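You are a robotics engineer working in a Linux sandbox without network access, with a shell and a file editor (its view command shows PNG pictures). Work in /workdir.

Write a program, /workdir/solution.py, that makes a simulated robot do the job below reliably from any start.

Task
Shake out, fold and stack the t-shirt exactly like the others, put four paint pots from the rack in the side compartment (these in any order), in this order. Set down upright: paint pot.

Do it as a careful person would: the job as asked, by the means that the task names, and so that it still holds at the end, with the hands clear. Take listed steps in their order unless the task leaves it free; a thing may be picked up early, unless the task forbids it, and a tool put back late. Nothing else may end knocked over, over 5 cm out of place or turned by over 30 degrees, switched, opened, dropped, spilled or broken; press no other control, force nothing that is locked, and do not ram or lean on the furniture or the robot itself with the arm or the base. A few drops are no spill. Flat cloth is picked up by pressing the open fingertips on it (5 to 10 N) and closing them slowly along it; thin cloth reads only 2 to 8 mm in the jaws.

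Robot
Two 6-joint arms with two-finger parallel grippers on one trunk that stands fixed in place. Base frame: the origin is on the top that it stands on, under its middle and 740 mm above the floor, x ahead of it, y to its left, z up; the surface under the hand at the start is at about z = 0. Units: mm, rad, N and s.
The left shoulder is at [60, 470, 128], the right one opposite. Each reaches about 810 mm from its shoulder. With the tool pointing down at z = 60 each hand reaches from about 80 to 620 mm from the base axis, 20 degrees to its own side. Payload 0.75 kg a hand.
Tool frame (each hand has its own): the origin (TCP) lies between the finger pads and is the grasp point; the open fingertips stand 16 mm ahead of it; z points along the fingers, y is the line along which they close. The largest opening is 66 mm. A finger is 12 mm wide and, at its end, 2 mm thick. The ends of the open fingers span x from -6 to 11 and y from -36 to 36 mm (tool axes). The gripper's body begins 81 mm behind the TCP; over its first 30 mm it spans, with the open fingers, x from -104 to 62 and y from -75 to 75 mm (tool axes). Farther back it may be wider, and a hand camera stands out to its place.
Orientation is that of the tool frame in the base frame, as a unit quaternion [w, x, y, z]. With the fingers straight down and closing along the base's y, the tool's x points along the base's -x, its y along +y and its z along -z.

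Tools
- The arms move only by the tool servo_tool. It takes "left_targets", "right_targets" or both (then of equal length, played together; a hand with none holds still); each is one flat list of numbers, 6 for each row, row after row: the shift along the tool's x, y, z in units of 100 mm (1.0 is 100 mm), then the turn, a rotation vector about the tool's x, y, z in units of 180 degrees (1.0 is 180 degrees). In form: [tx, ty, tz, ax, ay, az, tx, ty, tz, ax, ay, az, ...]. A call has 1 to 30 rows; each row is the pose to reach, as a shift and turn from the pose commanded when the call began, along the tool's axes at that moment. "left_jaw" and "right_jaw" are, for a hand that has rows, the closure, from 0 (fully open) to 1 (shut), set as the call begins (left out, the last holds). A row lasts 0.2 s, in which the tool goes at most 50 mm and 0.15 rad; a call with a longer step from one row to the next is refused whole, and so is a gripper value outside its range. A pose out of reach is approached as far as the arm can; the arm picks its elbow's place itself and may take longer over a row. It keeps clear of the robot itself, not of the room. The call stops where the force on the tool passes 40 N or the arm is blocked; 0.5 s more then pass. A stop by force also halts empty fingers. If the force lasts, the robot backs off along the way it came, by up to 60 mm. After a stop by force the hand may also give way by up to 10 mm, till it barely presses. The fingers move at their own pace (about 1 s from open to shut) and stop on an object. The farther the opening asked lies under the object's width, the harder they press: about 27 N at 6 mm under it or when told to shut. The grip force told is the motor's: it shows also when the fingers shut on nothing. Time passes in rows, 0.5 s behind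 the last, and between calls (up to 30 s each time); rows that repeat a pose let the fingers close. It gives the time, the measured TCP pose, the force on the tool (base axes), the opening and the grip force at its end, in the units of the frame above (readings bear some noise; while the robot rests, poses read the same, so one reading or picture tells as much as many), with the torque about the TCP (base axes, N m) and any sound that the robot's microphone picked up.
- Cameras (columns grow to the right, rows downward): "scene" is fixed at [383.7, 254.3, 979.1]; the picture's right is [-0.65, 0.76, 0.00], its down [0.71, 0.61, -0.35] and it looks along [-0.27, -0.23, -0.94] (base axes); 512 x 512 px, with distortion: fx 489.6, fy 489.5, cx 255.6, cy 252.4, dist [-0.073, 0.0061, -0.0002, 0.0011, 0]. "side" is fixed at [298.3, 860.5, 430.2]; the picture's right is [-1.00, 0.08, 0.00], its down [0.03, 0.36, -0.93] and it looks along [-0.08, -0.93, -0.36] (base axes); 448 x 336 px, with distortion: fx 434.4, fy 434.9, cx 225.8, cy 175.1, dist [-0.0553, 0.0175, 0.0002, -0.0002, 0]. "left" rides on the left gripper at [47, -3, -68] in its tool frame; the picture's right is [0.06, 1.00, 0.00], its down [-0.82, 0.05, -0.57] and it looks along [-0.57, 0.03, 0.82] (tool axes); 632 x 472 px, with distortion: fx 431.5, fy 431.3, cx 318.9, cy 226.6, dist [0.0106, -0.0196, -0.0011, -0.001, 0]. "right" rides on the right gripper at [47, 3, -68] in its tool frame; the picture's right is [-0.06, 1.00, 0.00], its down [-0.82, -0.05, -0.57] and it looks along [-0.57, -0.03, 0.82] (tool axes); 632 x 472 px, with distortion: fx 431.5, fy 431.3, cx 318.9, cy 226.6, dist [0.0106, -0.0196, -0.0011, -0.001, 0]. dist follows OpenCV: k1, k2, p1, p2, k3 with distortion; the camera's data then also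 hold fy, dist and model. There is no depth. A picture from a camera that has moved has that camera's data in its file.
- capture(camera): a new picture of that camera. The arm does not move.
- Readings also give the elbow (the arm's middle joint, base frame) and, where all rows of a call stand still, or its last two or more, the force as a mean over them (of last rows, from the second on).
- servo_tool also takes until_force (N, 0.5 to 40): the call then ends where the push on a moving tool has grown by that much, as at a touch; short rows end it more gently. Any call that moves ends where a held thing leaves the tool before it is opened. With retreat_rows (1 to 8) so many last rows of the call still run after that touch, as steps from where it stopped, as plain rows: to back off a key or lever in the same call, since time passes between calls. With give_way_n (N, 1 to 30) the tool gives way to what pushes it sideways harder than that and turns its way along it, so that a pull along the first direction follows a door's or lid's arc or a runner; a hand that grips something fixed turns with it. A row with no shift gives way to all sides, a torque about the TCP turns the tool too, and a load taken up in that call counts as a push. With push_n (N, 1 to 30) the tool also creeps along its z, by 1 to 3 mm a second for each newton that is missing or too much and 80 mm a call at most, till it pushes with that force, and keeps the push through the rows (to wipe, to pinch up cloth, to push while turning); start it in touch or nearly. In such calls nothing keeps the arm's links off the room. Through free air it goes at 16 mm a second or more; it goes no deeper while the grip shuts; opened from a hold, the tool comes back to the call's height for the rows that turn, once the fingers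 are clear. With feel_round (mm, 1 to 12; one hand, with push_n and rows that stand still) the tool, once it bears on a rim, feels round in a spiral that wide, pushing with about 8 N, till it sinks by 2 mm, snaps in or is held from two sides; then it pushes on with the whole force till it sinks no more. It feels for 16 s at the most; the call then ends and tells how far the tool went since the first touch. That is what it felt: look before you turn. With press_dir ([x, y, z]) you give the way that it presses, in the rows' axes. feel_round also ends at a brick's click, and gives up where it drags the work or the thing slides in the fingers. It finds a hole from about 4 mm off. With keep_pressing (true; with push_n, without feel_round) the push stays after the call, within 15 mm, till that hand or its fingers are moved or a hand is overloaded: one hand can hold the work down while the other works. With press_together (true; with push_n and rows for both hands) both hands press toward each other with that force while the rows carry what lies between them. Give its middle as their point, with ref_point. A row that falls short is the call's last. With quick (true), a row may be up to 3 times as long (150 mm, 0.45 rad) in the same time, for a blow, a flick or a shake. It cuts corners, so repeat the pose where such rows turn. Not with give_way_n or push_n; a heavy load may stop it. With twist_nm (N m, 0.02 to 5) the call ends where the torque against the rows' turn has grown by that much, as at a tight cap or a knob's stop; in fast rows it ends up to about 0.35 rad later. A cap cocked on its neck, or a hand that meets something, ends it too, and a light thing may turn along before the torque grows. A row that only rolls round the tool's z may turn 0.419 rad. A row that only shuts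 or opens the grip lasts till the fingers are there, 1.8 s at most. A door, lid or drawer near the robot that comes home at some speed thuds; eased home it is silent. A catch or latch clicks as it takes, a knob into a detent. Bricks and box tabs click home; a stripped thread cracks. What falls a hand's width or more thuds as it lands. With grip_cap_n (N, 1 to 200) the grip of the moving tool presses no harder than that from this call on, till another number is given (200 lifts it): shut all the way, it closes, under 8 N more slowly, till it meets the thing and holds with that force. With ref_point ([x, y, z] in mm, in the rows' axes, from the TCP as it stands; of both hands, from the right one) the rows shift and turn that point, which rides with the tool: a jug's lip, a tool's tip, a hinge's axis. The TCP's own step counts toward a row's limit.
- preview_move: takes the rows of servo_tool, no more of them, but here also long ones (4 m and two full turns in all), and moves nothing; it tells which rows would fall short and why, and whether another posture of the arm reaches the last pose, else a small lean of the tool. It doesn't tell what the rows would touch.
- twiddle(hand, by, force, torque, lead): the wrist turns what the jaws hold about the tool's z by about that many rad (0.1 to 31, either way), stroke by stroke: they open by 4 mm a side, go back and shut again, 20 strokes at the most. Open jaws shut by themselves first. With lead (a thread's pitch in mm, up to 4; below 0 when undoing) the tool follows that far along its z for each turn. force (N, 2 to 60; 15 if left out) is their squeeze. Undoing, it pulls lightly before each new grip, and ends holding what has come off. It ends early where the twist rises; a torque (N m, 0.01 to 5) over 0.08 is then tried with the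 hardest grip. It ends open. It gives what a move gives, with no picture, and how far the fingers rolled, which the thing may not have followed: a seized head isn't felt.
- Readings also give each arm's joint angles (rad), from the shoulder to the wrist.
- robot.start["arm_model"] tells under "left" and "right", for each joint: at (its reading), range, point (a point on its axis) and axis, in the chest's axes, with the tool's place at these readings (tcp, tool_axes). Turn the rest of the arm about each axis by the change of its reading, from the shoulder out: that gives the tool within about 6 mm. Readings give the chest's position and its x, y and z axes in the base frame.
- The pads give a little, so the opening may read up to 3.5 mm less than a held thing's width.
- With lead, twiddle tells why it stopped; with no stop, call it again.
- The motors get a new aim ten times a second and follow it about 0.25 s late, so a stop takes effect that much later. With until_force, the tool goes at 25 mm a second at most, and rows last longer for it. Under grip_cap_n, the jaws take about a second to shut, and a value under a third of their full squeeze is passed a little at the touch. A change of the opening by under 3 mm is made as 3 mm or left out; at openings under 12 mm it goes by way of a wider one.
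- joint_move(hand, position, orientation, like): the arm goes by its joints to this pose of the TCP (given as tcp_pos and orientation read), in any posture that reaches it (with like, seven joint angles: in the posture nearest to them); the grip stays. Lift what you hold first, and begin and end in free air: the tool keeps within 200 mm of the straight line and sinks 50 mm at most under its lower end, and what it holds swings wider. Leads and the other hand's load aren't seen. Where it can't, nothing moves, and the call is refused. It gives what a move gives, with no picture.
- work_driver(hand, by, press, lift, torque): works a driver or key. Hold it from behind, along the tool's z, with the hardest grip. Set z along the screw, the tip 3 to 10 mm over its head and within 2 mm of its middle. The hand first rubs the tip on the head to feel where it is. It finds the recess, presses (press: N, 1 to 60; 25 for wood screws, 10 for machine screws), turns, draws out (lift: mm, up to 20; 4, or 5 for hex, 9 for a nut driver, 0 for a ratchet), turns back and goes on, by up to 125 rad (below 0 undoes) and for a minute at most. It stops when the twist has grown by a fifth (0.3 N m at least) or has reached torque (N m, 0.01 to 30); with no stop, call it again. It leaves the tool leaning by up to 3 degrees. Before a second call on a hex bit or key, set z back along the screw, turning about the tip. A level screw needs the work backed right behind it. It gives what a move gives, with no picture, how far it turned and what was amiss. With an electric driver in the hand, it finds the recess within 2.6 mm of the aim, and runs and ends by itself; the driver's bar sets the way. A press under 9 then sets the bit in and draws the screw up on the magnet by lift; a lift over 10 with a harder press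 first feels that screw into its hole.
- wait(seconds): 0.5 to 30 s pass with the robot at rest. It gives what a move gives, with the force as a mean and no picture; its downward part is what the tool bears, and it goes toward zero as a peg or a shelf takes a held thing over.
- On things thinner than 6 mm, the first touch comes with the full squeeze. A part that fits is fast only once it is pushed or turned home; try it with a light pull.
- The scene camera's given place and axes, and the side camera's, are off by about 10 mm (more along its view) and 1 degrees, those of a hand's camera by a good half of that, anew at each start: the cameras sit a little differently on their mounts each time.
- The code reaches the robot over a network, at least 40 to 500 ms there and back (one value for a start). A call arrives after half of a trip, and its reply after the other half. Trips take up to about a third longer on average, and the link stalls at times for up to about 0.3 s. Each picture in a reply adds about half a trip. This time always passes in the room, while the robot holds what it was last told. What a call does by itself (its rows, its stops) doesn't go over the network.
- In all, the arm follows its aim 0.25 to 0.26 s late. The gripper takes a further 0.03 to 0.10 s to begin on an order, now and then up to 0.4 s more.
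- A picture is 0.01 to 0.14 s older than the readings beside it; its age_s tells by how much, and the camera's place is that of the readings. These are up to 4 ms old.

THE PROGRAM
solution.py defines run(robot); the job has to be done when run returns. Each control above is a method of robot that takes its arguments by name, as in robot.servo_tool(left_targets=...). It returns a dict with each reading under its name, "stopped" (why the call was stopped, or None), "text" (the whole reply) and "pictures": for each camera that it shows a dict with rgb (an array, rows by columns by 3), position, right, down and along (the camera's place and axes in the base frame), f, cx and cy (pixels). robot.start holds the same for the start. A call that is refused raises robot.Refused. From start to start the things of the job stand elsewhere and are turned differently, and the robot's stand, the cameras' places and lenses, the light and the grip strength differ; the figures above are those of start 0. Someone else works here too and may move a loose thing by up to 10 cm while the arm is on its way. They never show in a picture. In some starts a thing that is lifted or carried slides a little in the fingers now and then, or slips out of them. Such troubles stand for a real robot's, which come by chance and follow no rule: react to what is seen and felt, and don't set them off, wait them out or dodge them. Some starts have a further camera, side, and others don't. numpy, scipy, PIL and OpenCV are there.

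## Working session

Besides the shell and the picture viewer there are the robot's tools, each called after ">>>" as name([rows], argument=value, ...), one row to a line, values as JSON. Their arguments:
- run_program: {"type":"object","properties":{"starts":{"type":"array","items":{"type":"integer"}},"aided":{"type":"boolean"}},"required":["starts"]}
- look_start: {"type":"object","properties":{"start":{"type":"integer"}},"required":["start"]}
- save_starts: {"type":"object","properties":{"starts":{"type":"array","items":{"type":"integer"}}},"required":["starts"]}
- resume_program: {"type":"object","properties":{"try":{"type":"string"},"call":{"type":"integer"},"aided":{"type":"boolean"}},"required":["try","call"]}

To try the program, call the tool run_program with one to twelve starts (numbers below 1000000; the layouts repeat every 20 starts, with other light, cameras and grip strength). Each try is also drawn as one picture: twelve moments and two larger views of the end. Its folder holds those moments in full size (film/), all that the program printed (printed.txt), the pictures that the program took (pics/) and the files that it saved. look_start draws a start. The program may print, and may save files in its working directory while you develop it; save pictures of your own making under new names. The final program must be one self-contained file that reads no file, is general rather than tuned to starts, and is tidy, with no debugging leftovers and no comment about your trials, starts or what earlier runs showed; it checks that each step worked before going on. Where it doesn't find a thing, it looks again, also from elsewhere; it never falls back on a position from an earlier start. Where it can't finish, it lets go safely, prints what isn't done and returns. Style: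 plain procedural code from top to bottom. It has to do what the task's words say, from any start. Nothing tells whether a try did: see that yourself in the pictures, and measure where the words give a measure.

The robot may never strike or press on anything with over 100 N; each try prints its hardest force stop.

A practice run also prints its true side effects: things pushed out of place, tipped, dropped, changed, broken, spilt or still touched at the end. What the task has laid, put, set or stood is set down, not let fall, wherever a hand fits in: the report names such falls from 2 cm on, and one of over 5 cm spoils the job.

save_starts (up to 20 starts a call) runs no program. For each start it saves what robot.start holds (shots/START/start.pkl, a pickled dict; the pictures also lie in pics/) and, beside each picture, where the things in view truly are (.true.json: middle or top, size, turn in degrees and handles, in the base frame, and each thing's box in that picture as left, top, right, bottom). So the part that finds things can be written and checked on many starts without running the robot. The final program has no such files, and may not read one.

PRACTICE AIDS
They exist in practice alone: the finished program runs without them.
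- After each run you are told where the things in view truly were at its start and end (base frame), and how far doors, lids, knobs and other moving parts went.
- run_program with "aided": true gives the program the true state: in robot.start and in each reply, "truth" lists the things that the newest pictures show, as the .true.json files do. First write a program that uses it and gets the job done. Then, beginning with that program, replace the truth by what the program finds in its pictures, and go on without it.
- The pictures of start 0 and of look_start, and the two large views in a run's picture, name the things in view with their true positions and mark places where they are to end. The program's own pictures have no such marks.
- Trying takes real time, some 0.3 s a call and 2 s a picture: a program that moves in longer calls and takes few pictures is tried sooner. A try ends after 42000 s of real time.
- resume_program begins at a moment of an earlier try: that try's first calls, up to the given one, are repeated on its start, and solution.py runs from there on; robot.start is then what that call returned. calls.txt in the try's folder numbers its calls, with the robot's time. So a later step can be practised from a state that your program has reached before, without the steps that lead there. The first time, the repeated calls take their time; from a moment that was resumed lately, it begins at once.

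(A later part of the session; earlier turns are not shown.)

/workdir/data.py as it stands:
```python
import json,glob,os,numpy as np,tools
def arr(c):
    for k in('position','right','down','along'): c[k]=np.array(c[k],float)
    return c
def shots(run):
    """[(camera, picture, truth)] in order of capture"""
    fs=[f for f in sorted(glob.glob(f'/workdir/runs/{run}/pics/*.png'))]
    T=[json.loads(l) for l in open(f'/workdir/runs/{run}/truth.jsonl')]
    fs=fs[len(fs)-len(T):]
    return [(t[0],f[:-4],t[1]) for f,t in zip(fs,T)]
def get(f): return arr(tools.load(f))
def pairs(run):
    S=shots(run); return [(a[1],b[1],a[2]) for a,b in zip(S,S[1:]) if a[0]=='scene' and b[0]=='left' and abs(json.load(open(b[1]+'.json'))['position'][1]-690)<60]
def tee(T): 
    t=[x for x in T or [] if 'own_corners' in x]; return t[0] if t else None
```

```bash
cd /workdir && sed -n 520,1080p solution.py
```

```text
def find_pot(camera, colour, pile):
    """Where the pot with this lid stands, or None."""
    lid = sample(camera, colour_mask(camera, colour) * 1.0, at_height(GRID, POT_HEIGHT + 2), outside=0.0)
    distance = CELL * np.linalg.norm(np.indices((31, 31)) - 15, axis=0)
    disc, ring = distance < 14, (distance > 24) & (distance < 30)
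    score = cv2.filter2D(lid, -1, disc / disc.sum() - 2 * ring / ring.sum())
    score[np.all(np.abs(local(pile, GRID)) < PILE_HALF, axis=-1) | (GRID[..., 0] > TABLE_EDGE)] = 0
    if score.max() < 0.85:
        return None
    best = GRID[np.unravel_index(np.argmax(score), score.shape)]
    return GRID[(lid > 0.5) & (np.linalg.norm(GRID - best, axis=-1) < 24)].mean(0)


def calibrate_hand(camera, place, turn):
    """A hand camera shifted so that it sees the ends of its wide open fingers where they are."""
    light = camera["rgb"].max(2)
    dark = ndimage.binary_opening(light < 0.33 * np.percentile(light, 80), iterations=2)
    ends, pixels = [], []
    for side in (-1, 1):
        corners = place + np.array([[5, 34 * side, 16], [-4.5, 33 * side, 16]]) @ turn.T
        window = np.linalg.norm(np.indices(dark.shape)[::-1].T - project(camera, corners).mean(0), axis=-1).T < 110
        finger = np.argwhere(largest(dark & window))[:, ::-1]
        if len(finger) < 500:
            return None
        for corner, outward in zip(corners, ([-0.7 * side, -0.7], [-side, 0.05])):
            reach = finger @ outward
            ends.append(corner)
            pixels.append(finger[reach > reach.max() - 0.8].mean(0))

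    def misfit(shift):
        return (project(corrected(camera, np.r_[shift, 0, 0, 0]), np.array(ends)) - pixels).ravel()

    shift = least_squares(misfit, np.zeros(3)).x
    return turn.T @ shift if np.abs(misfit(shift)).max() < 12 and np.linalg.norm(shift) < 25 else None


def measure_lid(camera, colour, expected):
    """The middle of a lid's top, from its outline in a close picture. None if it is not near the expected place."""
    parts, _ = ndimage.label(ndimage.binary_opening(colour_mask(camera, colour), iterations=3))
    blobs = [np.argwhere(parts == k)[:, ::-1] for k in 1 + np.flatnonzero(np.bincount(parts.ravel())[1:] > 2500)]
    if not blobs:
        return None
    blob = min(blobs, key=lambda blob: np.linalg.norm(blob.mean(0) - project(camera, expected)))
    outward = np.array([toward(angle) for angle in range(0, 181, 15)])
    circle = at_height(POT_RADIUS * np.array([toward(angle) for angle in range(0, 360, 5)]), 0.0)

    def misfit(middle):
        return (project(camera, middle + circle) @ outward.T).max(0) - (blob @ outward.T).max(0) - 0.5

    middle = least_squares(misfit, expected).x
    return middle if np.abs(misfit(middle)).max() < 6 and np.linalg.norm(middle - expected) < 35 else None


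# ---------------------------------------------------------------- moving the arms
# A hand's goal is (x, y, z, yaw, lean). It points down, tipped by lean toward its yaw, and further outward
# if it has to be to reach.

PARK = {"left": (400, 660, 340, -106, 0), "right": (280, -430, 280, 20, 0)}
BOX_OUTLOOKS = ((370, -185, 415, -90, -33), (330, -120, 400, -90, -33), (370, -250, 415, -90, -33))
TILTS = np.arange(0, 130, 0.5)


def call(name, **arguments):
    robot = state["robot"]
    try:
        reply = getattr(robot, name)(**arguments)
    except robot.Refused as refusal:
        for hand in HANDS:
            adopt_reading(hand)
        raise Setback(f"{name} was refused: {refusal}")
    state["reading"].update(reply)
    return reply


def look(camera):
    picture = call("capture", camera=camera)["pictures"][camera]
    return corrected(picture, state["scene_fix"]) if camera == "scene" else picture


def tcp(hand):
    return np.array(state["reading"][hand + "_tcp_pos"], float)


def tool_axes(hand):
    return Rotation.from_quat(np.roll(state["reading"][hand + "_orientation"], -1)).as_matrix()


def force(hand):
    return np.array(state["reading"][hand + "_contact_force"], float)


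def opening(hand):
    return state["reading"][hand + "_gripper_width"]


def holds_cloth(hand):
    return 0.8 < opening(hand) < 22


def adopt_reading(hand):
    """Makes the measured pose the commanded one, as the robot itself does after a stop."""
    turn = tool_axes(hand)
    axis = np.cross(turn[:, 2], [0, 0, -1.0])
    upright = Rotation.from_rotvec(unit(axis) * np.arctan2(np.linalg.norm(axis), -turn[2, 2])).as_matrix() @ turn
    outward = azimuth(hand, tcp(hand))
    state["command"][hand] = (tcp(hand), turn)
    state["goal"][hand] = np.r_[tcp(hand), outward + wrap(heading(-upright[:, 0]) - outward), 0]


def tipped(tilts, angle):
    return Rotation.from_rotvec(np.radians(np.reshape(tilts, (-1, 1))) * np.r_[toward(angle - 90), 0]).as_matrix()


def pose(hand, goal):
    """The pose to command for a goal: raised by the arm's sag, with the least tilt that the arm needs."""
    place = goal[:3] + [0, 0, 21 * min(1, (radius(hand, goal) / 620) ** 2)]
    down = Rotation.from_euler("z", goal[3], degrees=True).as_matrix() @ np.diag([-1.0, 1, -1])
    inward = np.interp(radius(hand, goal), [150, 215], [17, 0])
    down = tipped(goal[4], goal[3])[0] @ down
    turns = tipped(TILTS - inward, azimuth(hand, goal)) @ down
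    wrist = place - 200 * turns[:, :, 2] - SHOULDER[hand]
    stretch, level = np.linalg.norm(wrist, axis=1), np.linalg.norm(wrist[:, :2], axis=1) + 1e-6
    rise = np.arctan2(wrist[:, 2], level) - np.arccos(np.clip(stretch / 606, 0, 1))
    forearm = np.c_[wrist[:, :2] * (np.cos(rise) / level)[:, None], np.sin(rise)]
    bend = np.degrees(np.arccos(np.clip((forearm * turns[:, :, 2]).sum(1), -1, 1)))
    excess = np.maximum(stretch - 590, bend - 118)
    return place, turns[np.argmax(excess <= max(0, excess.min() + 1))]


def play(paths, jaws=None, **options):
    """Sends lists of poses as rows; jaws are openings in mm."""
    for first in range(0, len(next(iter(paths.values()))), 30):
        arguments = dict(options)
        for hand, path in paths.items():
            origin, basis = state["command"][hand]
            rows = [np.r_[basis.T @ (place - origin) / 100, Rotation.from_matrix(basis.T @ turn).as_rotvec() / np.pi]
                    for place, turn in path[first:first + 30]]
            arguments[hand + "_targets"] = np.ravel(rows).tolist()
            state["command"][hand] = path[first:first + 30][-1]
            if jaws and hand in jaws:
                arguments[hand + "_jaw"] = max(0.0, 1 - jaws[hand] / 66)
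        reply = call("servo_tool", **arguments)
        shortfalls = [float(gap) for gap in re.findall(r"short by ([\d.]+) mm", reply["text"])]
        if reply["stopped"] or max(shortfalls, default=0) > 20:
            for hand in paths:
                adopt_reading(hand)
            raise Setback(reply["stopped"] or "a pose was out of reach")


def between(first, second, share):
    swing = Rotation.from_matrix(first[1].T @ second[1]).as_rotvec()
    return first[0] + (second[0] - first[0]) * share, first[1] @ Rotation.from_rotvec(swing * share).as_matrix()


def paced(paths, step):
    """The paths resampled together, so that no row shifts by more than step or turns too far."""
    cost = 1e-9
    for path in paths.values():
        places, turns = np.array([p for p, _ in path]), Rotation.from_matrix([t for _, t in path])
        cost = np.maximum(cost, np.linalg.norm(np.diff(places, axis=0), axis=1) / step)
        cost = np.maximum(cost, (turns[:-1].inv() * turns[1:]).magnitude() / 0.14)
    total = np.r_[0, np.cumsum(cost)]
    marks = np.interp(np.linspace(0, total[-1], int(np.ceil(total[-1])) + 1)[1:], total, np.arange(len(total)))
    indices = np.minimum(marks.astype(int), len(total) - 2)
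    return {hand: [between(path[i], path[i + 1], mark - i) for mark, i in zip(marks, indices)]
            for hand, path in paths.items()}


def go(ways, jaws=None, step=48):
    """Moves the hands through equally many goals each; angles that are left out stay."""
    paths = {}
    for hand, way in ways.items():
        paths[hand] = [state["command"][hand]]
        for point in way:
            start = state["goal"][hand]
            end = np.r_[point, start[len(point):]]
            place, turn = pose(hand, start)
            shift = paths[hand][-1][0] - place
            swing = Rotation.from_matrix(turn.T @ paths[hand][-1][1]).as_rotvec()
            for share in np.linspace(0, 1, 13)[1:]:
                place, turn = pose(hand, start + (end - start) * share)
                left_over = Rotation.from_rotvec(swing * (1 - share)).as_matrix()
                paths[hand].append((place + shift * (1 - share), turn @ left_over))
            state["goal"][hand] = end
    play(paced(paths, step), jaws)


def grip(jaws, **options):
    play({hand: [state["command"][hand]] for hand in jaws}, jaws, **options)


def jump(hand, goal):
    """Goes by the joints, which also clears any offset that a stop has left in the command."""
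    goal = state["goal"][hand] = np.array(goal, float)
    place, turn = state["command"][hand] = pose(hand, goal)
    like = list(state["reading"][hand + "_joint angles"])
    like[4], like[6] = 0.0, float(np.radians(goal[3] - azimuth(hand, goal)))
    orientation = np.roll(Rotation.from_matrix(turn).as_quat(), 1)
    if call("joint_move", hand=hand, position=place.tolist(), orientation=orientation.tolist(), like=like)["stopped"]:
        adopt_reading(hand)
        raise Setback(f"the {hand} arm was stopped")


def park():
    if any(np.abs(state["goal"][hand] - PARK[hand]).max() > 1 or opening(hand) < 60 for hand in HANDS):
        go({hand: [PARK[hand]] for hand in HANDS}, jaws=dict.fromkeys(HANDS, 66))
        for hand in HANDS:
            jump(hand, PARK[hand])


def press(places, least=5.5):
    """From just above these TCP places, lowers each hand till it bears on what is below with the least force."""
    rest = {hand: np.clip(force(hand)[2], 0, 4) for hand in places}
    give = {hand: 0.15 + 3 * (radius(hand, place) / 1000) ** 2 for hand, place in places.items()}
    ways = {hand: [place - (tcp(hand) - state["goal"][hand][:3]) - [0, 0, 4 * give[hand] - 1]]
            for hand, place in places.items()}
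    for _ in range(7):
        go(ways, step=20)
        push = {hand: force(hand)[2] - rest[hand] for hand in places}
        ways = {hand: [state["goal"][hand][:3] - [0, 0, np.clip((least + 2.5 - push[hand]) * give[hand], 2, 10)]]
                for hand in places if push[hand] < least}
        if not ways:
            break


# ---------------------------------------------------------------- handling cloth

def survey():
    """Parks the hands and looks at the shirt on the table."""
    park()
    scene = look("scene")
    mask, known, printed = combine(scene, look("left"))
    track_box(scene)
    state["bare"] = known & ~mask
    return mask, known, printed


def cloth_on_table():
    """The cells where the scene camera sees cloth beside the box just now."""
    scene = look("scene")
    return ndimage.binary_opening((from_above(scene, classify(scene)) > 0.5) & (GRID[..., 1] > 0), iterations=2)


def check_unmoved():
    """Makes sure that no cloth lies where the last survey saw none."""
    if "bare" in state:
        new = area(ndimage.binary_opening(state.pop("bare") & cloth_on_table(), iterations=4))
        if new > 3000:
            raise Setback("the shirt has been moved")


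def can_pinch(hand, points):
    """Whether the hand reaches these places on the table without touching the box, the rack or the mast."""
    x, y = np.moveaxis(points, -1, 0)
    distance = np.linalg.norm(points - SHOULDER[hand][:2], axis=-1)
    least_x, least_gap = (52, 40) if hand == "right" else (-40, 30)
    free = (gap_to_box(points) > least_gap) & ((x > 215) | (y > 105)) & (x > least_x) & (x < TABLE_EDGE - 22)
    return free & (distance > 150) & (distance < 745)


def reachable_spot(hand, mask, spot, tolerance=35):
    """The spot, or a place on the cloth near it if the hand cannot pinch there; None if there is none."""
    if can_pinch(hand, spot):
        return spot
    distance = np.linalg.norm(GRID - spot, axis=-1)
    good = (CELL * ndimage.distance_transform_edt(mask) >= 10) & can_pinch(hand, GRID) & (distance < tolerance)
    return GRID[good][np.argmin(distance[good])] if good.any() else None


def inside_tip(mask, tip, inset=17):
    cells = GRID[mask]
    return tip + inset * unit(cells[np.linalg.norm(cells - tip, axis=1) < 45].mean(0) - tip)


def corner_spot(mask, frame, point, outward):
    """A place to pinch just inside the silhouette's corner, near a point of the shirt's frame."""
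    cells = GRID[mask]
    distance = np.linalg.norm(cells - placed(frame, point), axis=1)
    cells = cells[distance < max(55, distance.min() + 25)]
    return inside_tip(mask, cells[np.argmax(local(frame, cells) @ outward)], 19)


def aimed(hand, spot, yaw=None):
    """A pinch at a spot; a hand that has to tilt far keeps its yaw outward, so that both fingers touch."""
    outward = azimuth(hand, spot)
    if yaw is None:
        return (*spot, outward)
    freedom = np.interp(radius(hand, spot), [180, 220, 570, 650], [10, 90, 90, 0])
    return (*spot, outward + np.clip(wrap(yaw - outward, 180), -freedom, freedom))


def level_lean(hand, goal):
    """The lean that takes the place of a far hand's outward tilt, so that both its fingertips stay level."""
    outward = azimuth(hand, goal)
    tilt = np.degrees(np.arcsin(pose(hand, np.r_[goal, 0])[1][:2, 2] @ toward(outward)))
    share = toward(goal[3] - outward)[0]
    return tilt / share if tilt > 1 and abs(share) > 0.7 else 0.0


def pinch(spots, height=0.0, sweep=None):
    """Presses the open fingertips on the cloth at each (x, y, yaw) and closes them; tries again on a thin catch.

    With a sweep, (opening, shift), the left hand moves as it closes, to gather the edges of two layers."""
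    places, angles, widths, wads = {}, {}, dict.fromkeys(spots, 38), dict.fromkeys(spots, 2.0)
    if sweep:
        widths["left"], wads["left"] = sweep[0], 4.3
    for hand, (x, y, yaw) in spots.items():
        angles[hand] = yaw, level_lean(hand, (x, y, height + 18, yaw))
        turn = pose(hand, np.r_[x, y, height + 18, angles[hand]])[1]
        places[hand] = np.array([x, y, height + 3 + 8 * abs(turn[2, 0])]) - turn @ [2.5, 0, 16]
    go({hand: [(*place[:2], max(state["goal"][hand][2], place[2] + 70), angles[hand][0], 0),
               (*place[:2], place[2] + 70, *angles[hand]), place + [0, 0, 22]]
        for hand, place in places.items()}, widths)
    check_unmoved()
    for last_try in (False, False, True):
        press(places)
        if sweep and "left" in places:
            go({"left": [state["goal"]["left"][:3] + np.r_[sweep[1], 0]]}, {"left": 0}, step=7)
        grip(dict.fromkeys(places, 0))
        places = {hand: place for hand, place in places.items()
                  if not (holds_cloth(hand) and (last_try or opening(hand) > wads[hand]))}
        if not places:
            return
        grip({hand: widths[hand] for hand in places})
        go({hand: [place + [0, 0, 80]] for hand, place in places.items()},
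           {hand: min(66, widths[hand] + 6) for hand in places})
        go({hand: [place + [0, 0, 22]] for hand, place in places.items()})
    raise Setback("the fingers did not catch the cloth")


def check_held(*hands):
    if not all(holds_cloth(hand) for hand in hands):
        raise Setback("the shirt slipped from the fingers")


def shake(*hands, depth=80):
    strokes = [depth, 0, depth, 0, 0]
    play({hand: [(state["command"][hand][0] - [0, 0, stroke], state["command"][hand][1]) for stroke in strokes]
          for hand in hands}, quick=True)
    check_held(*hands)


def let_go(*hands, width=42):
    """Opens the hands and draws them back along their fingers, then up."""
    grip(dict.fromkeys(hands, width))
    backs = {hand: state["goal"][hand][:3] - 35 * state["command"][hand][1][:, 2] for hand in hands}
    go({hand: [back + [0, 0, 15], back + [0, 0, 110]] for hand, back in backs.items()})


def hold_line():
    """The heading, the distance and the downward slope from the right hand to the left one."""
    line = state["goal"]["left"][:3] - state["goal"]["right"][:3]
    span = np.linalg.norm(line)
    return 90 + wrap(heading(line) - 90), span, -np.degrees(np.arcsin(line[2] / span))


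def carry(*stations, step=48):
    """Moves both hands as one. A station is the right hand's x, y, z and the hold line; its slope may be left out."""
    now = np.r_[state["goal"]["right"][:3], hold_line()]
    spin = {hand: state["goal"][hand][3] - now[3] for hand in HANDS}
    ways = {hand: [] for hand in HANDS}
    for station in stations:
        station = np.r_[station, 0.0][:6]
        turning = np.abs(station - now)[[3, 5]].max()
        for x, y, z, angle, span, slope in np.linspace(now, station, 2 + int(turning / 15))[1:]:
            level, drop = span * toward(slope)
            for hand, place in (("right", (x, y, z)), ("left", (*([x, y] + level * toward(angle)), z - drop))):
                outward = azimuth(hand, place)
                ways[hand].append((*place, np.clip(spin[hand] + angle, outward - 166, outward + 166), 0))
        now = station
    go(ways, step=step)
    check_held(*HANDS)


HANG = {"left": (215, 130, 640, -20, 0), "right": (260, 130, 590, 60, 0)}
TRAIL = {"left": [(215, 90, 565), (330, 625, 45)], "right": [(270, 165, 480), (290, 215, 50)]}


def withdraw(hand):
    """Opens a hand, lifts it and parks it."""
    x, y, z = state["goal"][hand][:3]
    grip({hand: 50})
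    if z < 170:
        back = np.array([x, y]) - 40 * toward(azimuth(hand, (x, y))) * (radius(hand, (x, y)) > 600)
        go({hand: [(*back, z + 110)]})
    go({hand: [PARK[hand]]})
    jump(hand, PARK[hand])


def recover():
    """After a setback: lays down on the free table whatever cloth is still held, and parks both hands."""
    for _ in range(4):
        try:
            holders = [hand for hand in HANDS if holds_cloth(hand)]
            aloft = [hand for hand in holders if tcp(hand)[2] > 75 or tcp(hand)[1] < 50]
            keeper = aloft[0] if aloft else None
            for hand in HANDS:
                if hand != keeper:
                    withdraw(hand)
            if keeper:
                x, y, z = state["goal"][keeper][:3]
                reach = np.clip(radius(keeper, (x, y)), 300, 600)
                inward = SHOULDER[keeper][:2] + reach * toward(azimuth(keeper, (x, y)))
                go({keeper: [(*inward, max(z, 600)), HANG[keeper], *TRAIL[keeper]]})
                withdraw(keeper)
            return
        except Setback as setback:
            print("Trying again:", setback)


# ---------------------------------------------------------------- shaking out

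WHOLE_SIDES = {"open": (-1, 1), "by sleeve +1": (-1,), "by sleeve -1": (1,)}
BEYOND_EDGE = np.array([3000.0, 300])
# The right hand's x, y, z, with the hold line's heading and slope, while the shirt is laid by one side.
SIDE_LAY = [(505, 0, 515, 60, 0), (418, 125, 410, 58, 10), (237, 190, 265, 66, 12), (75, 245, 36, 62, 0)]


def by_side(mask, frame, side):
    """Pinches for this side's sleeve in the right hand and its hem in the left; None if they cannot reach."""
    sleeve = reachable_spot("right", mask, corner_spot(mask, frame, SLEEVE * [side, 1], [side, -0.3]), 60)
    hem = reachable_spot("left", mask, corner_spot(mask, frame, HEM * [side, 1], [side, 1]))
    if sleeve is None or hem is None:
        return None
    return {"right": aimed("right", sleeve), "left": aimed("left", hem, heading(hem - sleeve))}


def shoulder_spot(hand, mask, frame, side):
    """A place just inside a sleeve's upper edge, near the shoulder, where the hand can pinch; None if there is none."""
    for inset in (15, 30):
        for across in side * np.array([195, 210, 180, 225, 165]):
            top, bottom = extent(mask, frame, 1, [across])[0]
            spot = placed(frame, [across - 6 * side, top + inset])
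            if 15 < top < min(110, bottom - 2 * inset) and can_pinch(hand, spot):
                return spot
    return None


def by_shoulders(mask, frame, side):
    """Pinches for this side's shoulder in the right hand and the other one in the left; None if they cannot reach."""
    spots = {"right": shoulder_spot("right", mask, frame, side), "left": shoulder_spot("left", mask, frame, -side)}
    if any(spot is None for spot in spots.values()):
        return None
    return {hand: aimed(hand, spot) for hand, spot in spots.items()}


def loose_tip(mask, last_hold):
    """The tip to lift next: the one farthest from the last hold, else the one that sticks out most."""
    edge = mask & ~ndimage.binary_erosion(mask)
    if last_hold is None:
        return GRID[edge][np.argmin(ndimage.gaussian_filter(mask * 1.0, 30 / CELL)[edge])]
    return GRID[edge][np.argmax(np.linalg.norm(GRID[edge] - last_hold, axis=1))]


def stretch_and_shake(station, widest):
    """Lifts the shirt with both hands to a station, pulls it taut and shakes it; returns the hands' distance."""
    (x, y), (angle, span, _) = state["goal"]["right"][:2], hold_line()
    lift = [(max(x, 90), y, 200, angle, span - 10)]
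    if angle > 110:
        lift = [(x, y, 170, angle, min(span, 400)), (x - 20, y, 330, angle, 320), (420, 90, 400, 95, 320)]
    carry(*lift, (*station, min(span, widest - 15)))
    pulls = []
    while hold_line()[1] < widest and (len(pulls) < 2 or pulls[-1] < pulls[0] + 4):
        carry((*station, hold_line()[1] + 20))
        pulls.append(-force("left")[:2] @ toward(station[3]))
    span = hold_line()[1] - 15
    carry((*station, span))
    shake(*HANDS)
    return span


def take_back():
    """Lifts the shirt off the pile and trails it over the table."""
    pinch({"left": aimed("left", placed(pile_frame(), [-55, -70]))}, height=PILE_TOP + 15)
    recover()


def draw_out(mask, last_hold, both_hands):
    """Shakes the shirt by one tip and trails it over the table; with both hands, takes its far end too.

    Returns the place from which the next tip should be farthest."""
    spot = reachable_spot("left", mask, inside_tip(mask, loose_tip(mask, last_hold), 14), 500) if mask.any() else None
    if spot is None:
        return take_back()
    pinch({"left": aimed("left", spot)})
    go({"left": [(*spot, 200, azimuth("left", spot), 0), (260, 230, 450), HANG["left"]]})
    shake("left", depth=100)
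    go({"left": TRAIL["left"]})
    check_held("left")
    strip = cloth_on_table()
    end = inside_tip(strip, loose_tip(strip, tcp("left")[:2]), 16) if both_hands and strip.any() else None
    if end is None or not can_pinch("right", end):
        let_go("left")
        return tcp("left")[:2]
    pinch({"right": aimed("right", end)})
    span = stretch_and_shake((150, 75, 420, 84), 525)
    carry((150, 75, 380, 84, span), (504, state["wall"] + 42, 42, 95, span), step=42)
    let_go(*HANDS)
    return BEYOND_EDGE


def lay_by_shoulders():
    """Lifts the shirt by both shoulders, shakes it and lays it down with its hem toward the robot."""
    y = state["wall"] + 45
    span = stretch_and_shake((165, y + 65, 495, 79), 410)
    carry((140, y + 68, 415, 79, span), (502, y, 45, 80, span), step=42)
    let_go(*HANDS)


def lay_by_side():
    """Lifts the shirt by a sleeve and the hem below it, shakes it and draws it flat across the table."""
    (x, y), (angle, span, _) = state["goal"]["right"][:2], hold_line()
    taut = min(span, 362)
    carry((x, y, 150, angle, span), (300, 105, 535, 80, taut))
    shake(*HANDS)
    shift = np.clip(state["wall"] - 45, -12, 10)
    path = [(x, y + shift, z, angle, taut, slope) for x, y, z, angle, slope in SIDE_LAY]
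    carry(path[0])
    carry(*path[1:], step=42)
    let_go(*HANDS)


# The shapes that each move can leave, with their headings from the neck toward the hem.
OUTCOMES = {draw_out: {"open": 180, "by sleeve +1": 45, "by sleeve -1": 325},
            lay_by_side: {"open": 75}, lay_by_shoulders: {"open": 175}}


def next_move(mask, name, frame, face_up, last_move):
    """The move that brings a known shape on, and its pinches; None twice if the hands can reach none.

    The shirt keeps its face up if the right hand takes side -1, and is turned over if it takes side +1."""
    right_side = -1 if face_up else 1
    options = [(lay_by_side, side) for side in sorted(WHOLE_SIDES[name], key=lambda side: side != right_side)]
    shoulders = [(lay_by_shoulders, right_side), (lay_by_shoulders, -right_side)]
    if last_move is not lay_by_shoulders and name != "by sleeve -1":
        options.insert(0, shoulders[0])
    for move, side in options + shoulders:
        pinches = (by_side if move is lay_by_side else by_shoulders)(mask, frame, side)
        if pinches and np.linalg.norm(np.subtract(pinches["left"], pinches["right"])[:2]) > 200:
            return move, pinches
    return None, None


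def spread_shirt():
    """Works the shirt until it lies open and face up; returns its silhouette, its print and the frame at its waist."""
    last_move, last_hold, lays = draw_out, None, 0
    while state["reading"]["clock"] < TIME_ALLOWED:
        try:
            mask, known, printed = survey()
            waist = waist_frame(mask, printed)
            if waist is not None:
                return mask, printed, waist
            name, frame = recognise(mask, known, OUTCOMES[last_move]) if lays < 7 else (None, None)
            # A collar that stays folded over the print comes free when the shirt is turned over.
            face_up = area(printed) > (500 if lays < 3 else 3000)
            move, pinches = next_move(mask, name, frame, face_up, last_move) if name else (None, None)
            if move:
                lays += 1
                pinch(pinches)
```

```bash
cd /workdir && cat parts/i_pots.py parts/z_run.py; cat t40.py
```

```text
# ---------------------------------------------------------------- the pots

SLOTS = (46, -4, -54, -104, 100)
OUTLOOKS = ((170, -40, 300, 90, 0), (380, 10, 300, 60, 0))
APPROACHES = ((90, 66), (45, 66), (45, 52), (0, 52), (135, 52))  # yaw and opening, the most convenient first
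BOX_FLOOR, GRASP_DEPTH, CARRY_HEIGHT = 4.0, 14.0, 108.0


def in_compartment(spot):
    return np.all(np.abs(local(state["box"], spot) - COMPARTMENT) < COMPARTMENT_HALF - 11)


def holds_pot():
    return 25 < opening("right") < 38


def hand_view():
    """The right hand's picture, with the camera placed by the wide open fingers that it sees."""
    camera = look("right")
    if "hand_shift" not in state and opening("right") > 64:
        shift = calibrate_hand(camera, tcp("right"), tool_axes("right"))
        log('   hand', state.get('hand_fix'))  # DBG
        if shift is None:
            return camera
        state["hand_shift"] = shift
    return corrected(camera, np.r_[tool_axes("right") @ state["hand_shift"], 0, 0, 0])


def settle(place, jaws=None):
    """Moves the right hand's TCP to a place by its readings, which trail the command."""
    go({"right": [state["goal"]["right"][:3] + place - tcp("right")]}, jaws, step=25)


def clear_approach(spot, others):
    """The yaw and the opening with which the fingers come down round a pot clear of the box and the other pots."""
    def clearance(approach):
        yaw, width = approach
        fingers = spot + np.outer([-1, 1], (width / 2 + 9) * toward(yaw + 90))
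        gaps = [np.linalg.norm(fingers - other, axis=1).min() - 2 * POT_RADIUS for other in others]
        return min(8.0, gap_to_box(fingers).min(), *gaps)

    return max(APPROACHES, key=clearance)


def pick_pot(colour, spot, others):
    """Centres the right hand on a pot's lid by its camera and grips the pot."""
    yaw, width = clear_approach(spot, others)
    log('   approach', yaw, width, round(gap_to_box(spot)))  # DBG
    go({"right": [(*spot, 190, yaw), (*spot, 94, yaw)]}, jaws={"right": 66})
    lid = measure_lid(hand_view(), colour, np.r_[spot, POT_HEIGHT + 5])
    log('   lid', colour, state.get('lid_fit'))  # DBG
    if lid is None:
        raise Setback(f"the {colour} pot is not where it was")
    settle(lid + [0, 0, 26], {"right": width})
    for last_look in (False, False, False, True):
        lid = measure_lid(hand_view(), colour, lid)
        if lid is None:
            raise Setback(f"the {colour} pot is not where it was")
        miss = lid - [0, 0, GRASP_DEPTH] - tcp("right")
        log('   lid', state.get('lid_fit'), 'miss', miss)  # DBG
        if last_look or np.all(np.abs(miss) < [3, 3, 6]):
            break
        settle(lid - [0, 0, GRASP_DEPTH])
    grip({"right": 0}, grip_cap_n=18)
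    if not holds_pot():
        raise Setback(f"the {colour} pot was not gripped")
    return POT_HEIGHT - (lid[2] - tcp("right")[2])


def over_slot(slot, height):
    """Carries the held pot round the pile to just above a slot; how far across the hand sees the slot, or None."""
    box = state["box"]
    spot, entry = placed(box, COMPARTMENT + [[0, slot], [0, -185]])
    go({"right": [(*entry, CARRY_HEIGHT, 45), (*spot, CARRY_HEIGHT, box[2]), (*spot, BOX_RIM + height + 8)]})
    if not holds_pot():
        raise Setback("the pot slipped from the fingers")
    return compartment_offset(hand_view(), box, slot)


def set_pot_down(place):
    """Lowers the held pot till it stands, with the TCP near this place; then lets go and rises."""
    settle(place + [0, 0, 20])
    press({"right": place}, least=4)
    grip({"right": 48})
    go({"right": [(*state["goal"]["right"][:2], 150)]})


def stow_pot(slot, height):
    """Stands the gripped pot, whose foot is this far below the TCP, in a slot; after a setback, back where it was."""
    home, (x, y, z, yaw, _) = tcp("right"), state["goal"]["right"]
    clear = np.array([x, y]) + 4 * toward(azimuth("right", (x, y)))
    try:
        go({"right": [(*clear, z + 20), (*clear, CARRY_HEIGHT)]})
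        shift = over_slot(slot, height)
        if shift is None:
            go({"right": [(*state["goal"]["right"][:2], 160), (x, y, 160), PARK["right"]]})
            track_box(look("scene"))
            go({"right": [(x, y, 160, yaw)]})
            shift = over_slot(slot, height)
        log('   walls', shift, round(100 * state['wall_quality']))  # DBG
        set_pot_down(np.r_[placed(state["box"], COMPARTMENT + [shift or 0, slot]), BOX_FLOOR + height])
    except Setback:
        if holds_pot():
            go({"right": [(*state["goal"]["right"][:2], 160), (x, y, 160, yaw), (x, y, z + 40)]})
            set_pot_down(home)
        raise


def survey_pots():
    """Where each pot stands; those that the scene camera misses are sought with the hand's camera."""
    park()
    scene = look("scene")
    track_box(scene)
    pile = pile_frame()
    pots = {colour: find_pot(scene, colour, pile) for colour in HUES}
    for outlook in OUTLOOKS:
        if any(spot is None for spot in pots.values()):
            go({"right": [outlook]})
            camera = look("right")
            pots = {colour: find_pot(camera, colour, pile) if spot is None else spot for colour, spot in pots.items()}
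    log('POTS', pots)  # DBG
    return {colour: spot for colour, spot in pots.items() if spot is not None}


def move_pots():
    """Puts the pots in the side compartment; returns the colours of those that are not there."""
    filled_slots = {}
    for _ in range(10):
        pots = survey_pots()
        stowed = {colour: local(state["box"], spot)[1] for colour, spot in pots.items() if in_compartment(spot)}
        waiting = [colour for colour in pots if colour not in stowed]
        taken = [*stowed.values(), *(slot for colour, slot in filled_slots.items() if colour not in pots)]
        free = [slot for slot in SLOTS if all(abs(slot - other) > 34 for other in taken)]
        if not waiting or not free:
            break
        colour = max(waiting, key=lambda colour: pots[colour][1])
        try:
            stow_pot(free[0], pick_pot(colour, pots[colour], [pots[other] for other in pots if other != colour]))
            filled_slots[colour] = free[0]
        except Setback as setback:
            print("Trying again:", setback)
            log('SETBACK', setback)  # DBG
            grip({"right": 60})
            go({"right": [(*state["goal"]["right"][:2], 190)]})
    return [colour for colour in HUES if colour not in stowed]


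# ---------------------------------------------------------------- the job

def prepare():
    """Parks the arms, calibrates the scene camera and finds the box, if need be with the right hand's camera."""
    for hand in HANDS:
        adopt_reading(hand)
    for hand in HANDS:
        jump(hand, PARK[hand])
    state["scene_fix"] = calibrate_scene(call("capture", camera="scene")["pictures"]["scene"])
    np.save('fix.npy', state["scene_fix"])  # DBG
    for outlook in BOX_OUTLOOKS:
        track_box(look("scene"))
        if "box" in state:
            return
        go({"right": [outlook]})
        track_box(look("right"))
        park()
    if "box" not in state:
        raise Setback("the box with the pile was not found")


def stack_shirt():
    """Folds and stacks the shirt until it lies neatly or the time is used up; returns what is left undone."""
    while state["reading"]["clock"] < TIME_ALLOWED:
        try:
            if fold_and_stack():
                fault, share = worst_fault()
                if share <= 1:
                    return []
                flaw = f"the t-shirt does not lie neatly on the pile ({fault})"
                # A slight fault is not worth the risk that the last attempt comes out worse.
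                attempts_left = (TIME_ALLOWED - state["reading"]["clock"]) / TIME_PER_FOLD
                if attempts_left < (1.5 if share < 1.3 else 1):
                    return [flaw]
                print("Trying again:", flaw)
                park()
                take_back()
        except Setback as setback:
            print("Trying again:", setback)
            log('SETBACK', setback)  # DBG
            recover()
    return ["the t-shirt is not folded and stacked"]


def run(robot):
    state["robot"] = robot
    state["reading"].update(robot.start)
    shirt, pots = ["the t-shirt is not folded and stacked"], list(HUES)
    try:
        prepare()
        shirt = stack_shirt()
        log('SHIRT', shirt)  # DBG
        pots = move_pots()
        park()
    except Setback as setback:
        print("Stopped:", setback)
        recover()
    undone = shirt + [f"the {colour} pot is not in the side compartment" for colour in pots]
    if undone:
        print("Not done:", "; ".join(undone))
    else:
        print("The t-shirt is stacked and the four pots are in the side compartment.")
import sys,glob,json,pickle,numpy as np,cv2,importlib.util
spec=importlib.util.spec_from_file_location('M','/workdir/final_050.py'); M=importlib.util.module_from_spec(spec); spec.loader.exec_module(M)
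from data import get
from tools import tile,save
Q=np.stack(np.meshgrid(np.arange(-160,160,.8),np.arange(-160,160,.8)),-1)
# true end box (x,y,turn), upper pile shirt (x,y,turn), neck, shirt middle
T={112:((356,-132,97),(366,-177,98),(261,-194),(372,-177)),113:((366,-127,88),(369,-174,89),(265,-171),(385,-174)),
114:((371,-135,83),(370,-181,84),(260,-165),(375,-186)),115:((368,-151,90),(372,-197,91),(260,-204),(379,-199)),
116:((367,-121,95),(375,-167,95),(262,-173),(385,-168)),117:((357,-128,92),(362,-175,92),(246,-165),(364,-173)),
118:((363,-126,89),(366,-173,89),(249,-172),(368,-171)),119:((352,-131,91),(357,-177,91),(238,-170),(364,-179)),
120:((371,-139,88),(374,-186,88),(272,-186),(385,-185)),124:((366,-132,97),(376,-178,97),(267,-194),(382,-182)),
125:((365,-120,90),(369,-167,91),(264,-182),(393,-176)),129:((333,-112,99),(344,-157,100),(241,-165),(355,-161))}
A=[];B=[];R=[]
for s,(box,pile,neck,mid) in T.items():
    F=sorted(glob.glob(f'runs/050_start{s}/pics/*.png'),key=lambda f:int(f.split('/')[-1].split('_')[0]))
    tops=[f[:-4] for f in F if 'right' in f and json.load(open(f[:-3]+'json'))['position'][2]>470 and '000_' not in f]
    M.state['box']=np.array([box[0],box[1],box[2]-90.])
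    P=M.pile_frame()
    for t in tops:
        cam=M.register_on_box(get(t)); faults,off=M.inspect_top(cam,P)
        edge=M.sample(cam,M.classify(cam),M.at_height(M.GRID,55.),outside=0.); o=M.local(P,M.GRID)[M.largest(M.ndimage.binary_opening(edge>.5,iterations=2))]
        im=np.dstack([M.sample(cam,cam['rgb'][...,k].astype(float),M.at_height(M.placed(P,Q),58.),outside=0) for k in range(3)]).astype(np.uint8).copy()
        cv2.rectangle(im,(200-134,200-152),(200+134,200+152),(255,0,0),1); cv2.putText(im,str(s),(2,16),0,.6,(255,0,0),2)
        last=t==tops[-1]; (A if last else R).append(im)
        p=np.array([pile[0],pile[1],pile[2]-90.])
        print(s,'final' if last else 'redone','beyond pile near/collar',np.int32(-o.min(0)-M.PILE_HALF),'far/fold',np.int32(o.max(0)-M.PILE_HALF),'size',np.int32(np.ptp(o,axis=0)),np.round(list(faults.values()),2),*(('true neck',np.int32(M.local(p,np.array(neck))),'mid',np.int32(M.local(p,np.array(mid)))) if last else ()))
    c=get([f[:-4] for f in F if 'scene' in f][-1]); u,v=M.project(c,np.r_[box[:2],30.]).astype(int)
    im=cv2.resize(np.pad(c['rgb'],((150,150),(150,150),(0,0)))[v+20:v+280,u+20:u+280],(400,400),interpolation=cv2.INTER_CUBIC); cv2.putText(im,str(s),(2,16),0,.6,(255,0,0),2); B.append(im)
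save('v/a.png',tile(A,4)); save('v/b.png',tile(B,4)); save('v/c.png',tile(R,4))
```

```bash
cd /workdir && time python t40.py; df -h /workdir | tail -1; nproc; uptime
```

```text
112 redone beyond pile near/collar [7 4] far/fold [20 -9] size [242 239] [1.38 0.45 0.38 0.34 0.22 0.5 ]
112 final beyond pile near/collar [5 8] far/fold [ 1 -8] size [221 243] [0.57 0.37 0.29 0.11 0.3  0.29] true neck [   2 -106] mid [0 5]
113 redone beyond pile near/collar [-1  4] far/fold [17 -8] size [230 240] [1.2  0.19 0.33 0.01 0.44 0.35]
113 redone beyond pile near/collar [4 0] far/fold [14  5] size [233 248] [0.95 0.32 0.81 0.11 0.3  0.33]
113 final beyond pile near/collar [14 -3] far/fold [10  4] size [240 244] [0.96 0.71 0.18 0.31 0.1  0.29] true neck [  -1 -104] mid [ 0 15]
114 final beyond pile near/collar [0 8] far/fold [10 -5] size [225 246] [0.68 0.11 0.32 0.28 0.2  0.33] true neck [  -4 -111] mid [4 5]
115 final beyond pile near/collar [8 4] far/fold [ 8 -6] size [232 242] [0.57 0.5  0.85 0.16 0.1  0.32] true neck [   5 -112] mid [2 6]
116 redone beyond pile near/collar [10  3] far/fold [14 -7] size [239 239] [0.94 0.07 0.28 0.24 0.1  0.39]
116 final beyond pile near/collar [6 2] far/fold [6 4] size [227 250] [0.46 0.18 0.3  0.22 0.02 0.38] true neck [  -3 -113] mid [1 9]
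117 final beyond pile near/collar [12  5] far/fold [  5 -10] size [233 238] [0.86 0.06 0.21 0.32 0.12 0.4 ] true neck [ -14 -115] mid [-1  2]
118 redone beyond pile near/collar [9 0] far/fold [ 2 17] size [226 260] [1.17 0.55 0.41 0.53 0.05 0.37]
118 final beyond pile near/collar [7 7] far/fold [ 0 -2] size [222 248] [0.48 0.06 0.37 0.37 0.04 0.39] true neck [   1 -116] mid [-2  1]
119 final beyond pile near/collar [9 5] far/fold [16 -1] size [241 248] [1.09 0.06 0.08 0.06 0.07 0.34] true neck [  -9 -118] mid [2 6]
120 redone beyond pile near/collar [-4 15] far/fold [ 15 -10] size [226 249] [1.05 0.39 0.56 0.31 0.09 0.44]
120 final beyond pile near/collar [12  0] far/fold [5 1] size [232 246] [0.84 0.65 0.24 0.22 0.03 0.51] true neck [   3 -101] mid [-1 10]
124 redone beyond pile near/collar [-4  0] far/fold [17  9] size [227 254] [1.14 0.28 0.89 0.38 0.41 0.35]
124 final beyond pile near/collar [5 4] far/fold [11 -5] size [232 243] [0.79 0.31 0.28 0.01 0.09 0.38] true neck [   2 -110] mid [4 5]
125 final beyond pile near/collar [ 1 -1] far/fold [13 11] size [230 254] [0.9  0.45 0.57 0.36 0.21 0.38] true neck [  13 -105] mid [ 9 23]
129 redone beyond pile near/collar [  6 -22] far/fold [26 29] size [247 251] [1.96 1.95 0.65 0.02 2.89 3.87]
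129 final beyond pile near/collar [ 6 -3] far/fold [ 8 -1] size [229 239] [0.58 0.43 0.28 0.02 0.06 0.33] true neck [ -10 -102] mid [ 5 10]
/dev/vda        252G  2.5G   79G   3% /
2
 20:04:11 up  8:26,  0 users,  load average: 0.75, 0.38, 0.20
real	1m16.562s
user	1m15.596s
sys	0m0.741s
```

View /workdir/v/a.png

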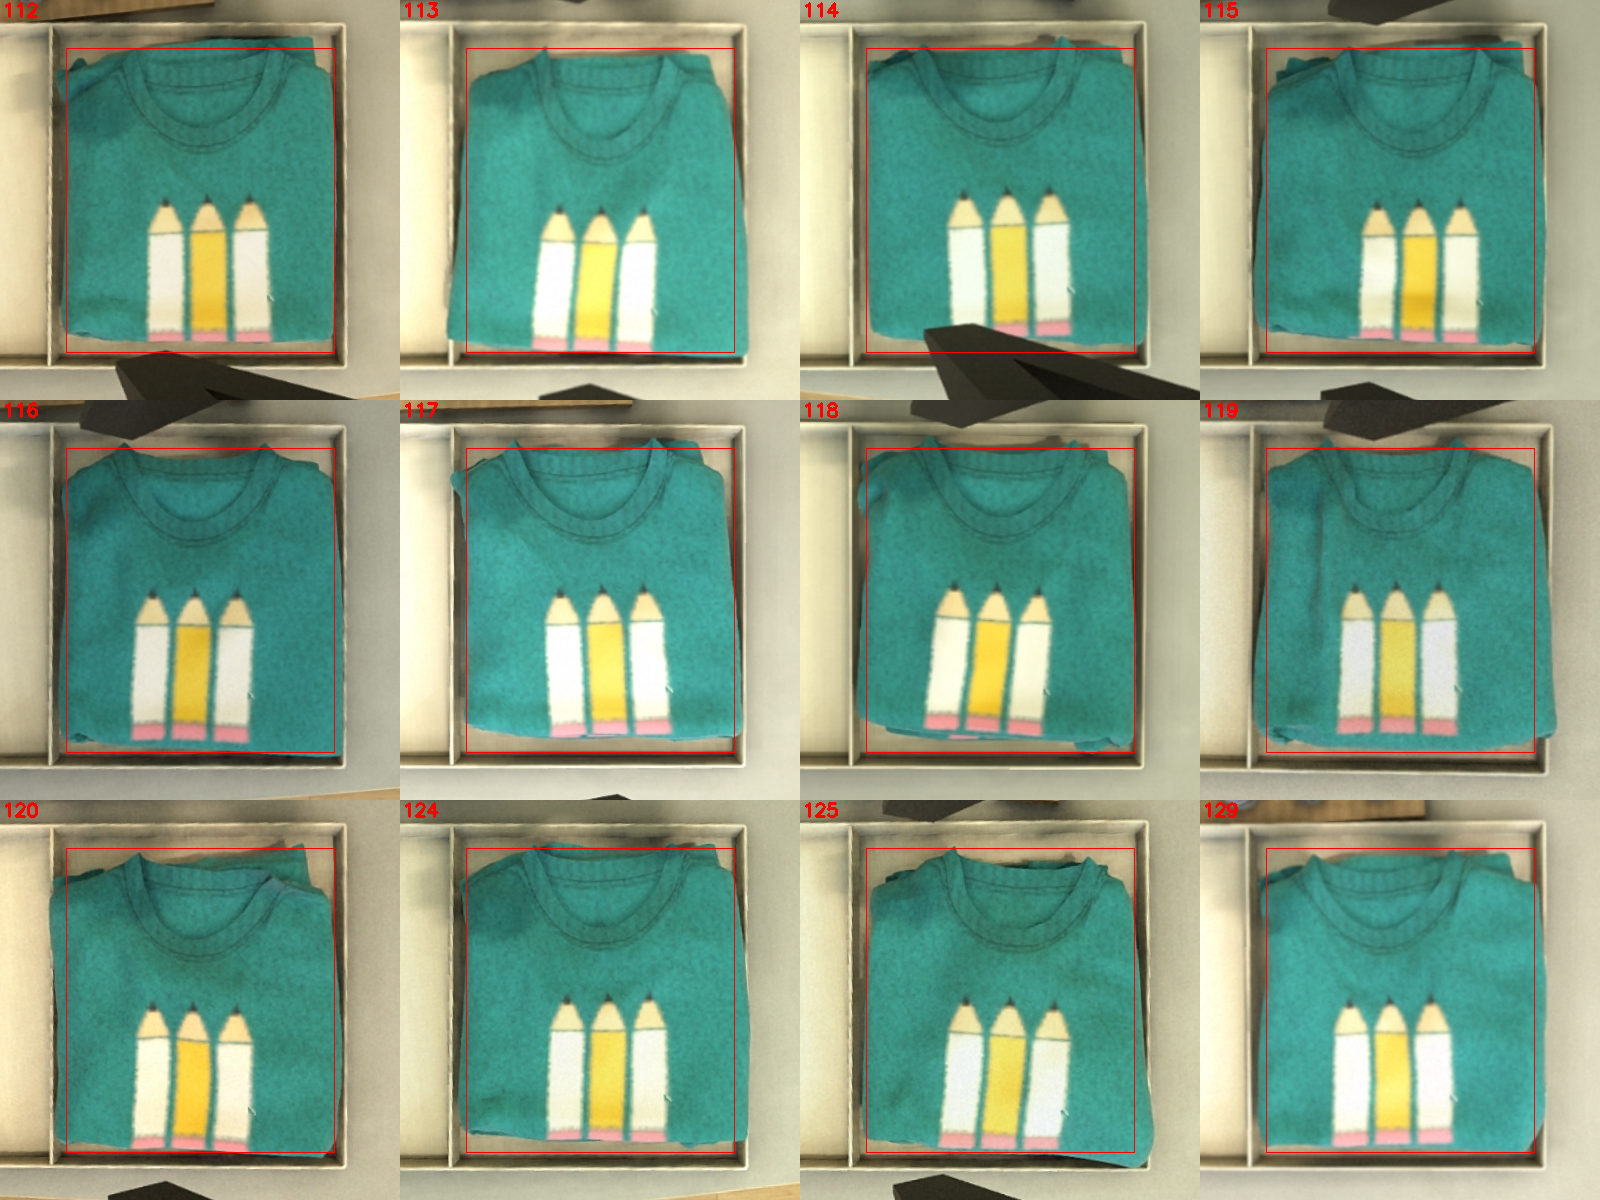

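```bash
cd /workdir && cat t41.py; ls runs/050_start129; head -c 2500 runs/050_start129/calls.txt; wc runs/050_start129/calls.txt; sed -n '/^def spread_shirt/,$p' parts/g_spread.py
```

```text
import sys,glob,json,numpy as np,cv2,importlib.util
spec=importlib.util.spec_from_file_location('M','/workdir/final_050.py'); M=importlib.util.module_from_spec(spec); spec.loader.exec_module(M)
from data import get
from tools import tile,save
Q=np.stack(np.meshgrid(np.arange(620,-60,-1.8),np.arange(640,-100,-1.8),indexing='ij'),-1)
def top(c,t):
    im=np.dstack([M.sample(c,c['rgb'][...,k].astype(float),M.at_height(Q,4.),outside=0) for k in range(3)]).astype(np.uint8).copy(); cv2.putText(im,t,(2,370),0,.5,(255,0,0),2); return im
ims=[]
for s in sys.argv[2:]:
    F=[f[:-4] for f in sorted(glob.glob(f'runs/{sys.argv[1]}_start{s}/pics/*scene.png'),key=lambda f:int(f.split('/')[-1].split('_')[0]))][1:]
    fix=M.calibrate_scene(get(F[0])); M.state.pop('box',None); last=None
    for f in F:
        n=int(f.split('/')[-1].split('_')[0])
        if not glob.glob(f'runs/{sys.argv[1]}_start{s}/pics/{n+1:03d}_left.png'): continue
        c=M.corrected(get(f),fix); M.track_box(c); corner=M.placed(M.state['box'],[-171,146])
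        if last is not None and np.linalg.norm(corner-last[0])>7:
            print(s,last[2],n,np.round(corner-last[0]),np.round(M.state['box'])); ims+=[top(last[1],f'{s} {last[2]}'),top(c,f'{n} {np.int32(corner-last[0])}')]
        last=corner,c,n
save('v/a.png',tile(ims[:12],4))
calls.txt
film
film.png
pics
printed.txt
solution.py
1 3.1 s joint_move
2 5.3 s joint_move
3 5.5 s capture
4 6.0 s capture
5 6.8 s capture
6 7.1 s capture
7 12.5 s servo_tool
8 12.7 s capture
9 14.0 s servo_tool
10 15.8 s servo_tool
11 20.4 s servo_tool
12 23.2 s servo_tool
13 27.9 s servo_tool
14 28.1 s capture
15 29.6 s servo_tool
16 31.1 s servo_tool
17 34.0 s servo_tool
18 35.0 s joint_move
19 35.9 s joint_move
20 36.1 s capture
21 36.4 s capture
22 41.7 s servo_tool
23 42.0 s capture
24 43.2 s servo_tool
25 45.0 s servo_tool
26 49.5 s servo_tool
27 52.5 s servo_tool
28 57.2 s servo_tool
29 57.5 s capture
30 62.2 s servo_tool
31 63.4 s servo_tool
32 64.3 s servo_tool
33 65.2 s servo_tool
34 70.9 s servo_tool
35 73.8 s servo_tool
36 74.8 s servo_tool
37 75.7 s servo_tool
38 76.6 s servo_tool
39 77.5 s servo_tool
40 79.6 s servo_tool
41 83.0 s servo_tool
42 84.5 s servo_tool
43 86.0 s servo_tool
44 89.7 s servo_tool
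45 90.6 s joint_move
46 91.5 s joint_move
47 91.8 s capture
48 92.1 s capture
49 97.3 s servo_tool
50 97.5 s capture
51 98.8 s servo_tool
52 99.7 s servo_tool
53 105.4 s servo_tool
54 110.0 s servo_tool
55 112.7 s servo_tool
56 117.5 s servo_tool
57 117.7 s capture
58 122.4 s servo_tool
59 123.5 s servo_tool
60 124.4 s servo_tool
61 125.3 s servo_tool
62 131.1 s servo_tool
63 133.8 s servo_tool
64 134.7 s servo_tool
65 135.6 s servo_tool
66 136.5 s servo_tool
67 138.6 s servo_tool
68 141.9 s servo_tool
69 143.5 s servo_tool
70 145.0 s servo_tool
71 148.7 s servo_tool
72 149.6 s joint_move
73 150.6 s joint_move
74 150.8 s capture
75 151.1 s capture
76 157.9 s servo_tool
77 158.1 s capture
78 159.4 s servo_tool
79 160.3 s servo_tool
80 162.5 s servo_tool
81 167.3 s servo_tool
82 169.8 s servo_tool
83 172.3 s servo_tool
84 177.6 s servo_tool
85 178.9 s servo_tool
86 180.5 s servo_tool
87 185.8 s servo_tool
88 186.7 s joint_move
89 187.7 s joint_move
90 187.9 s capture
91 188.2 s capture
92 195.1 s servo_tool
93 195.3 s capture
94 196.6 s servo_tool
95 197.5 s servo_tool
96 198.4 s servo_tool
97 204.1 s servo_tool
98 208.5 s servo_tool
99 209.4 s servo_tool
100 210.4 s servo_tool
101 211.3 s servo_tool
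102 213.3 s servo_tool
103 217.0 s servo_tool
104 218.5 s servo_tool
105 220.1 s servo_tool
106 225.2 s servo_tool
107 226.1 s joint_move
108 227.0 s joint_move
109 227.2 s capture
110 227.5 s capture
111 235.7 s servo_tool
112 235.9 s capture
113 237.2 s servo_tool
114 238.1 s servo_tool
115 239.0 s servo_tool
116 244.8 s servo_tool
117 247.7 s servo_tool
118 249.4 s servo_tool
119 251.7 s servo_too  840  3360 19084 runs/050_start129/calls.txt
def spread_shirt():
    """Works the shirt until it lies open and face up; returns its silhouette, its print and the frame at its waist."""
    last_move, last_hold, lays = draw_out, None, 0
    while state["reading"]["clock"] < TIME_ALLOWED:
        try:
            mask, known, printed = survey()
            waist = waist_frame(mask, printed)
            if waist is not None:
                log('ROUND ready', waist, 'area', area(mask), 'print', area(printed))  # DBG
                return mask, printed, waist
            name, frame = recognise(mask, known, OUTCOMES[last_move]) if lays < 7 else (None, None)
            log('ROUND', name, frame, 'area', area(mask), 'print', area(printed))  # DBG
            # A collar that stays folded over the print comes free when the shirt is turned over.
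            face_up = area(printed) > (500 if lays < 3 else 3000)
            move, pinches = next_move(mask, name, frame, face_up, last_move) if name else (None, None)
            if move:
                lays += 1
                pinch(pinches)
                last_move, last_hold = move, None
                move()
            else:
                last_move, lays = draw_out, 0
                last_hold = draw_out(mask, last_hold, both_hands=area(mask) > 40000)
        except Setback as setback:
            print("Trying again:", setback)
            log('SETBACK', setback)  # DBG
            recover()
            last_hold, lays = None, lays + 1
    raise Setback("the shirt would not lie open")
```

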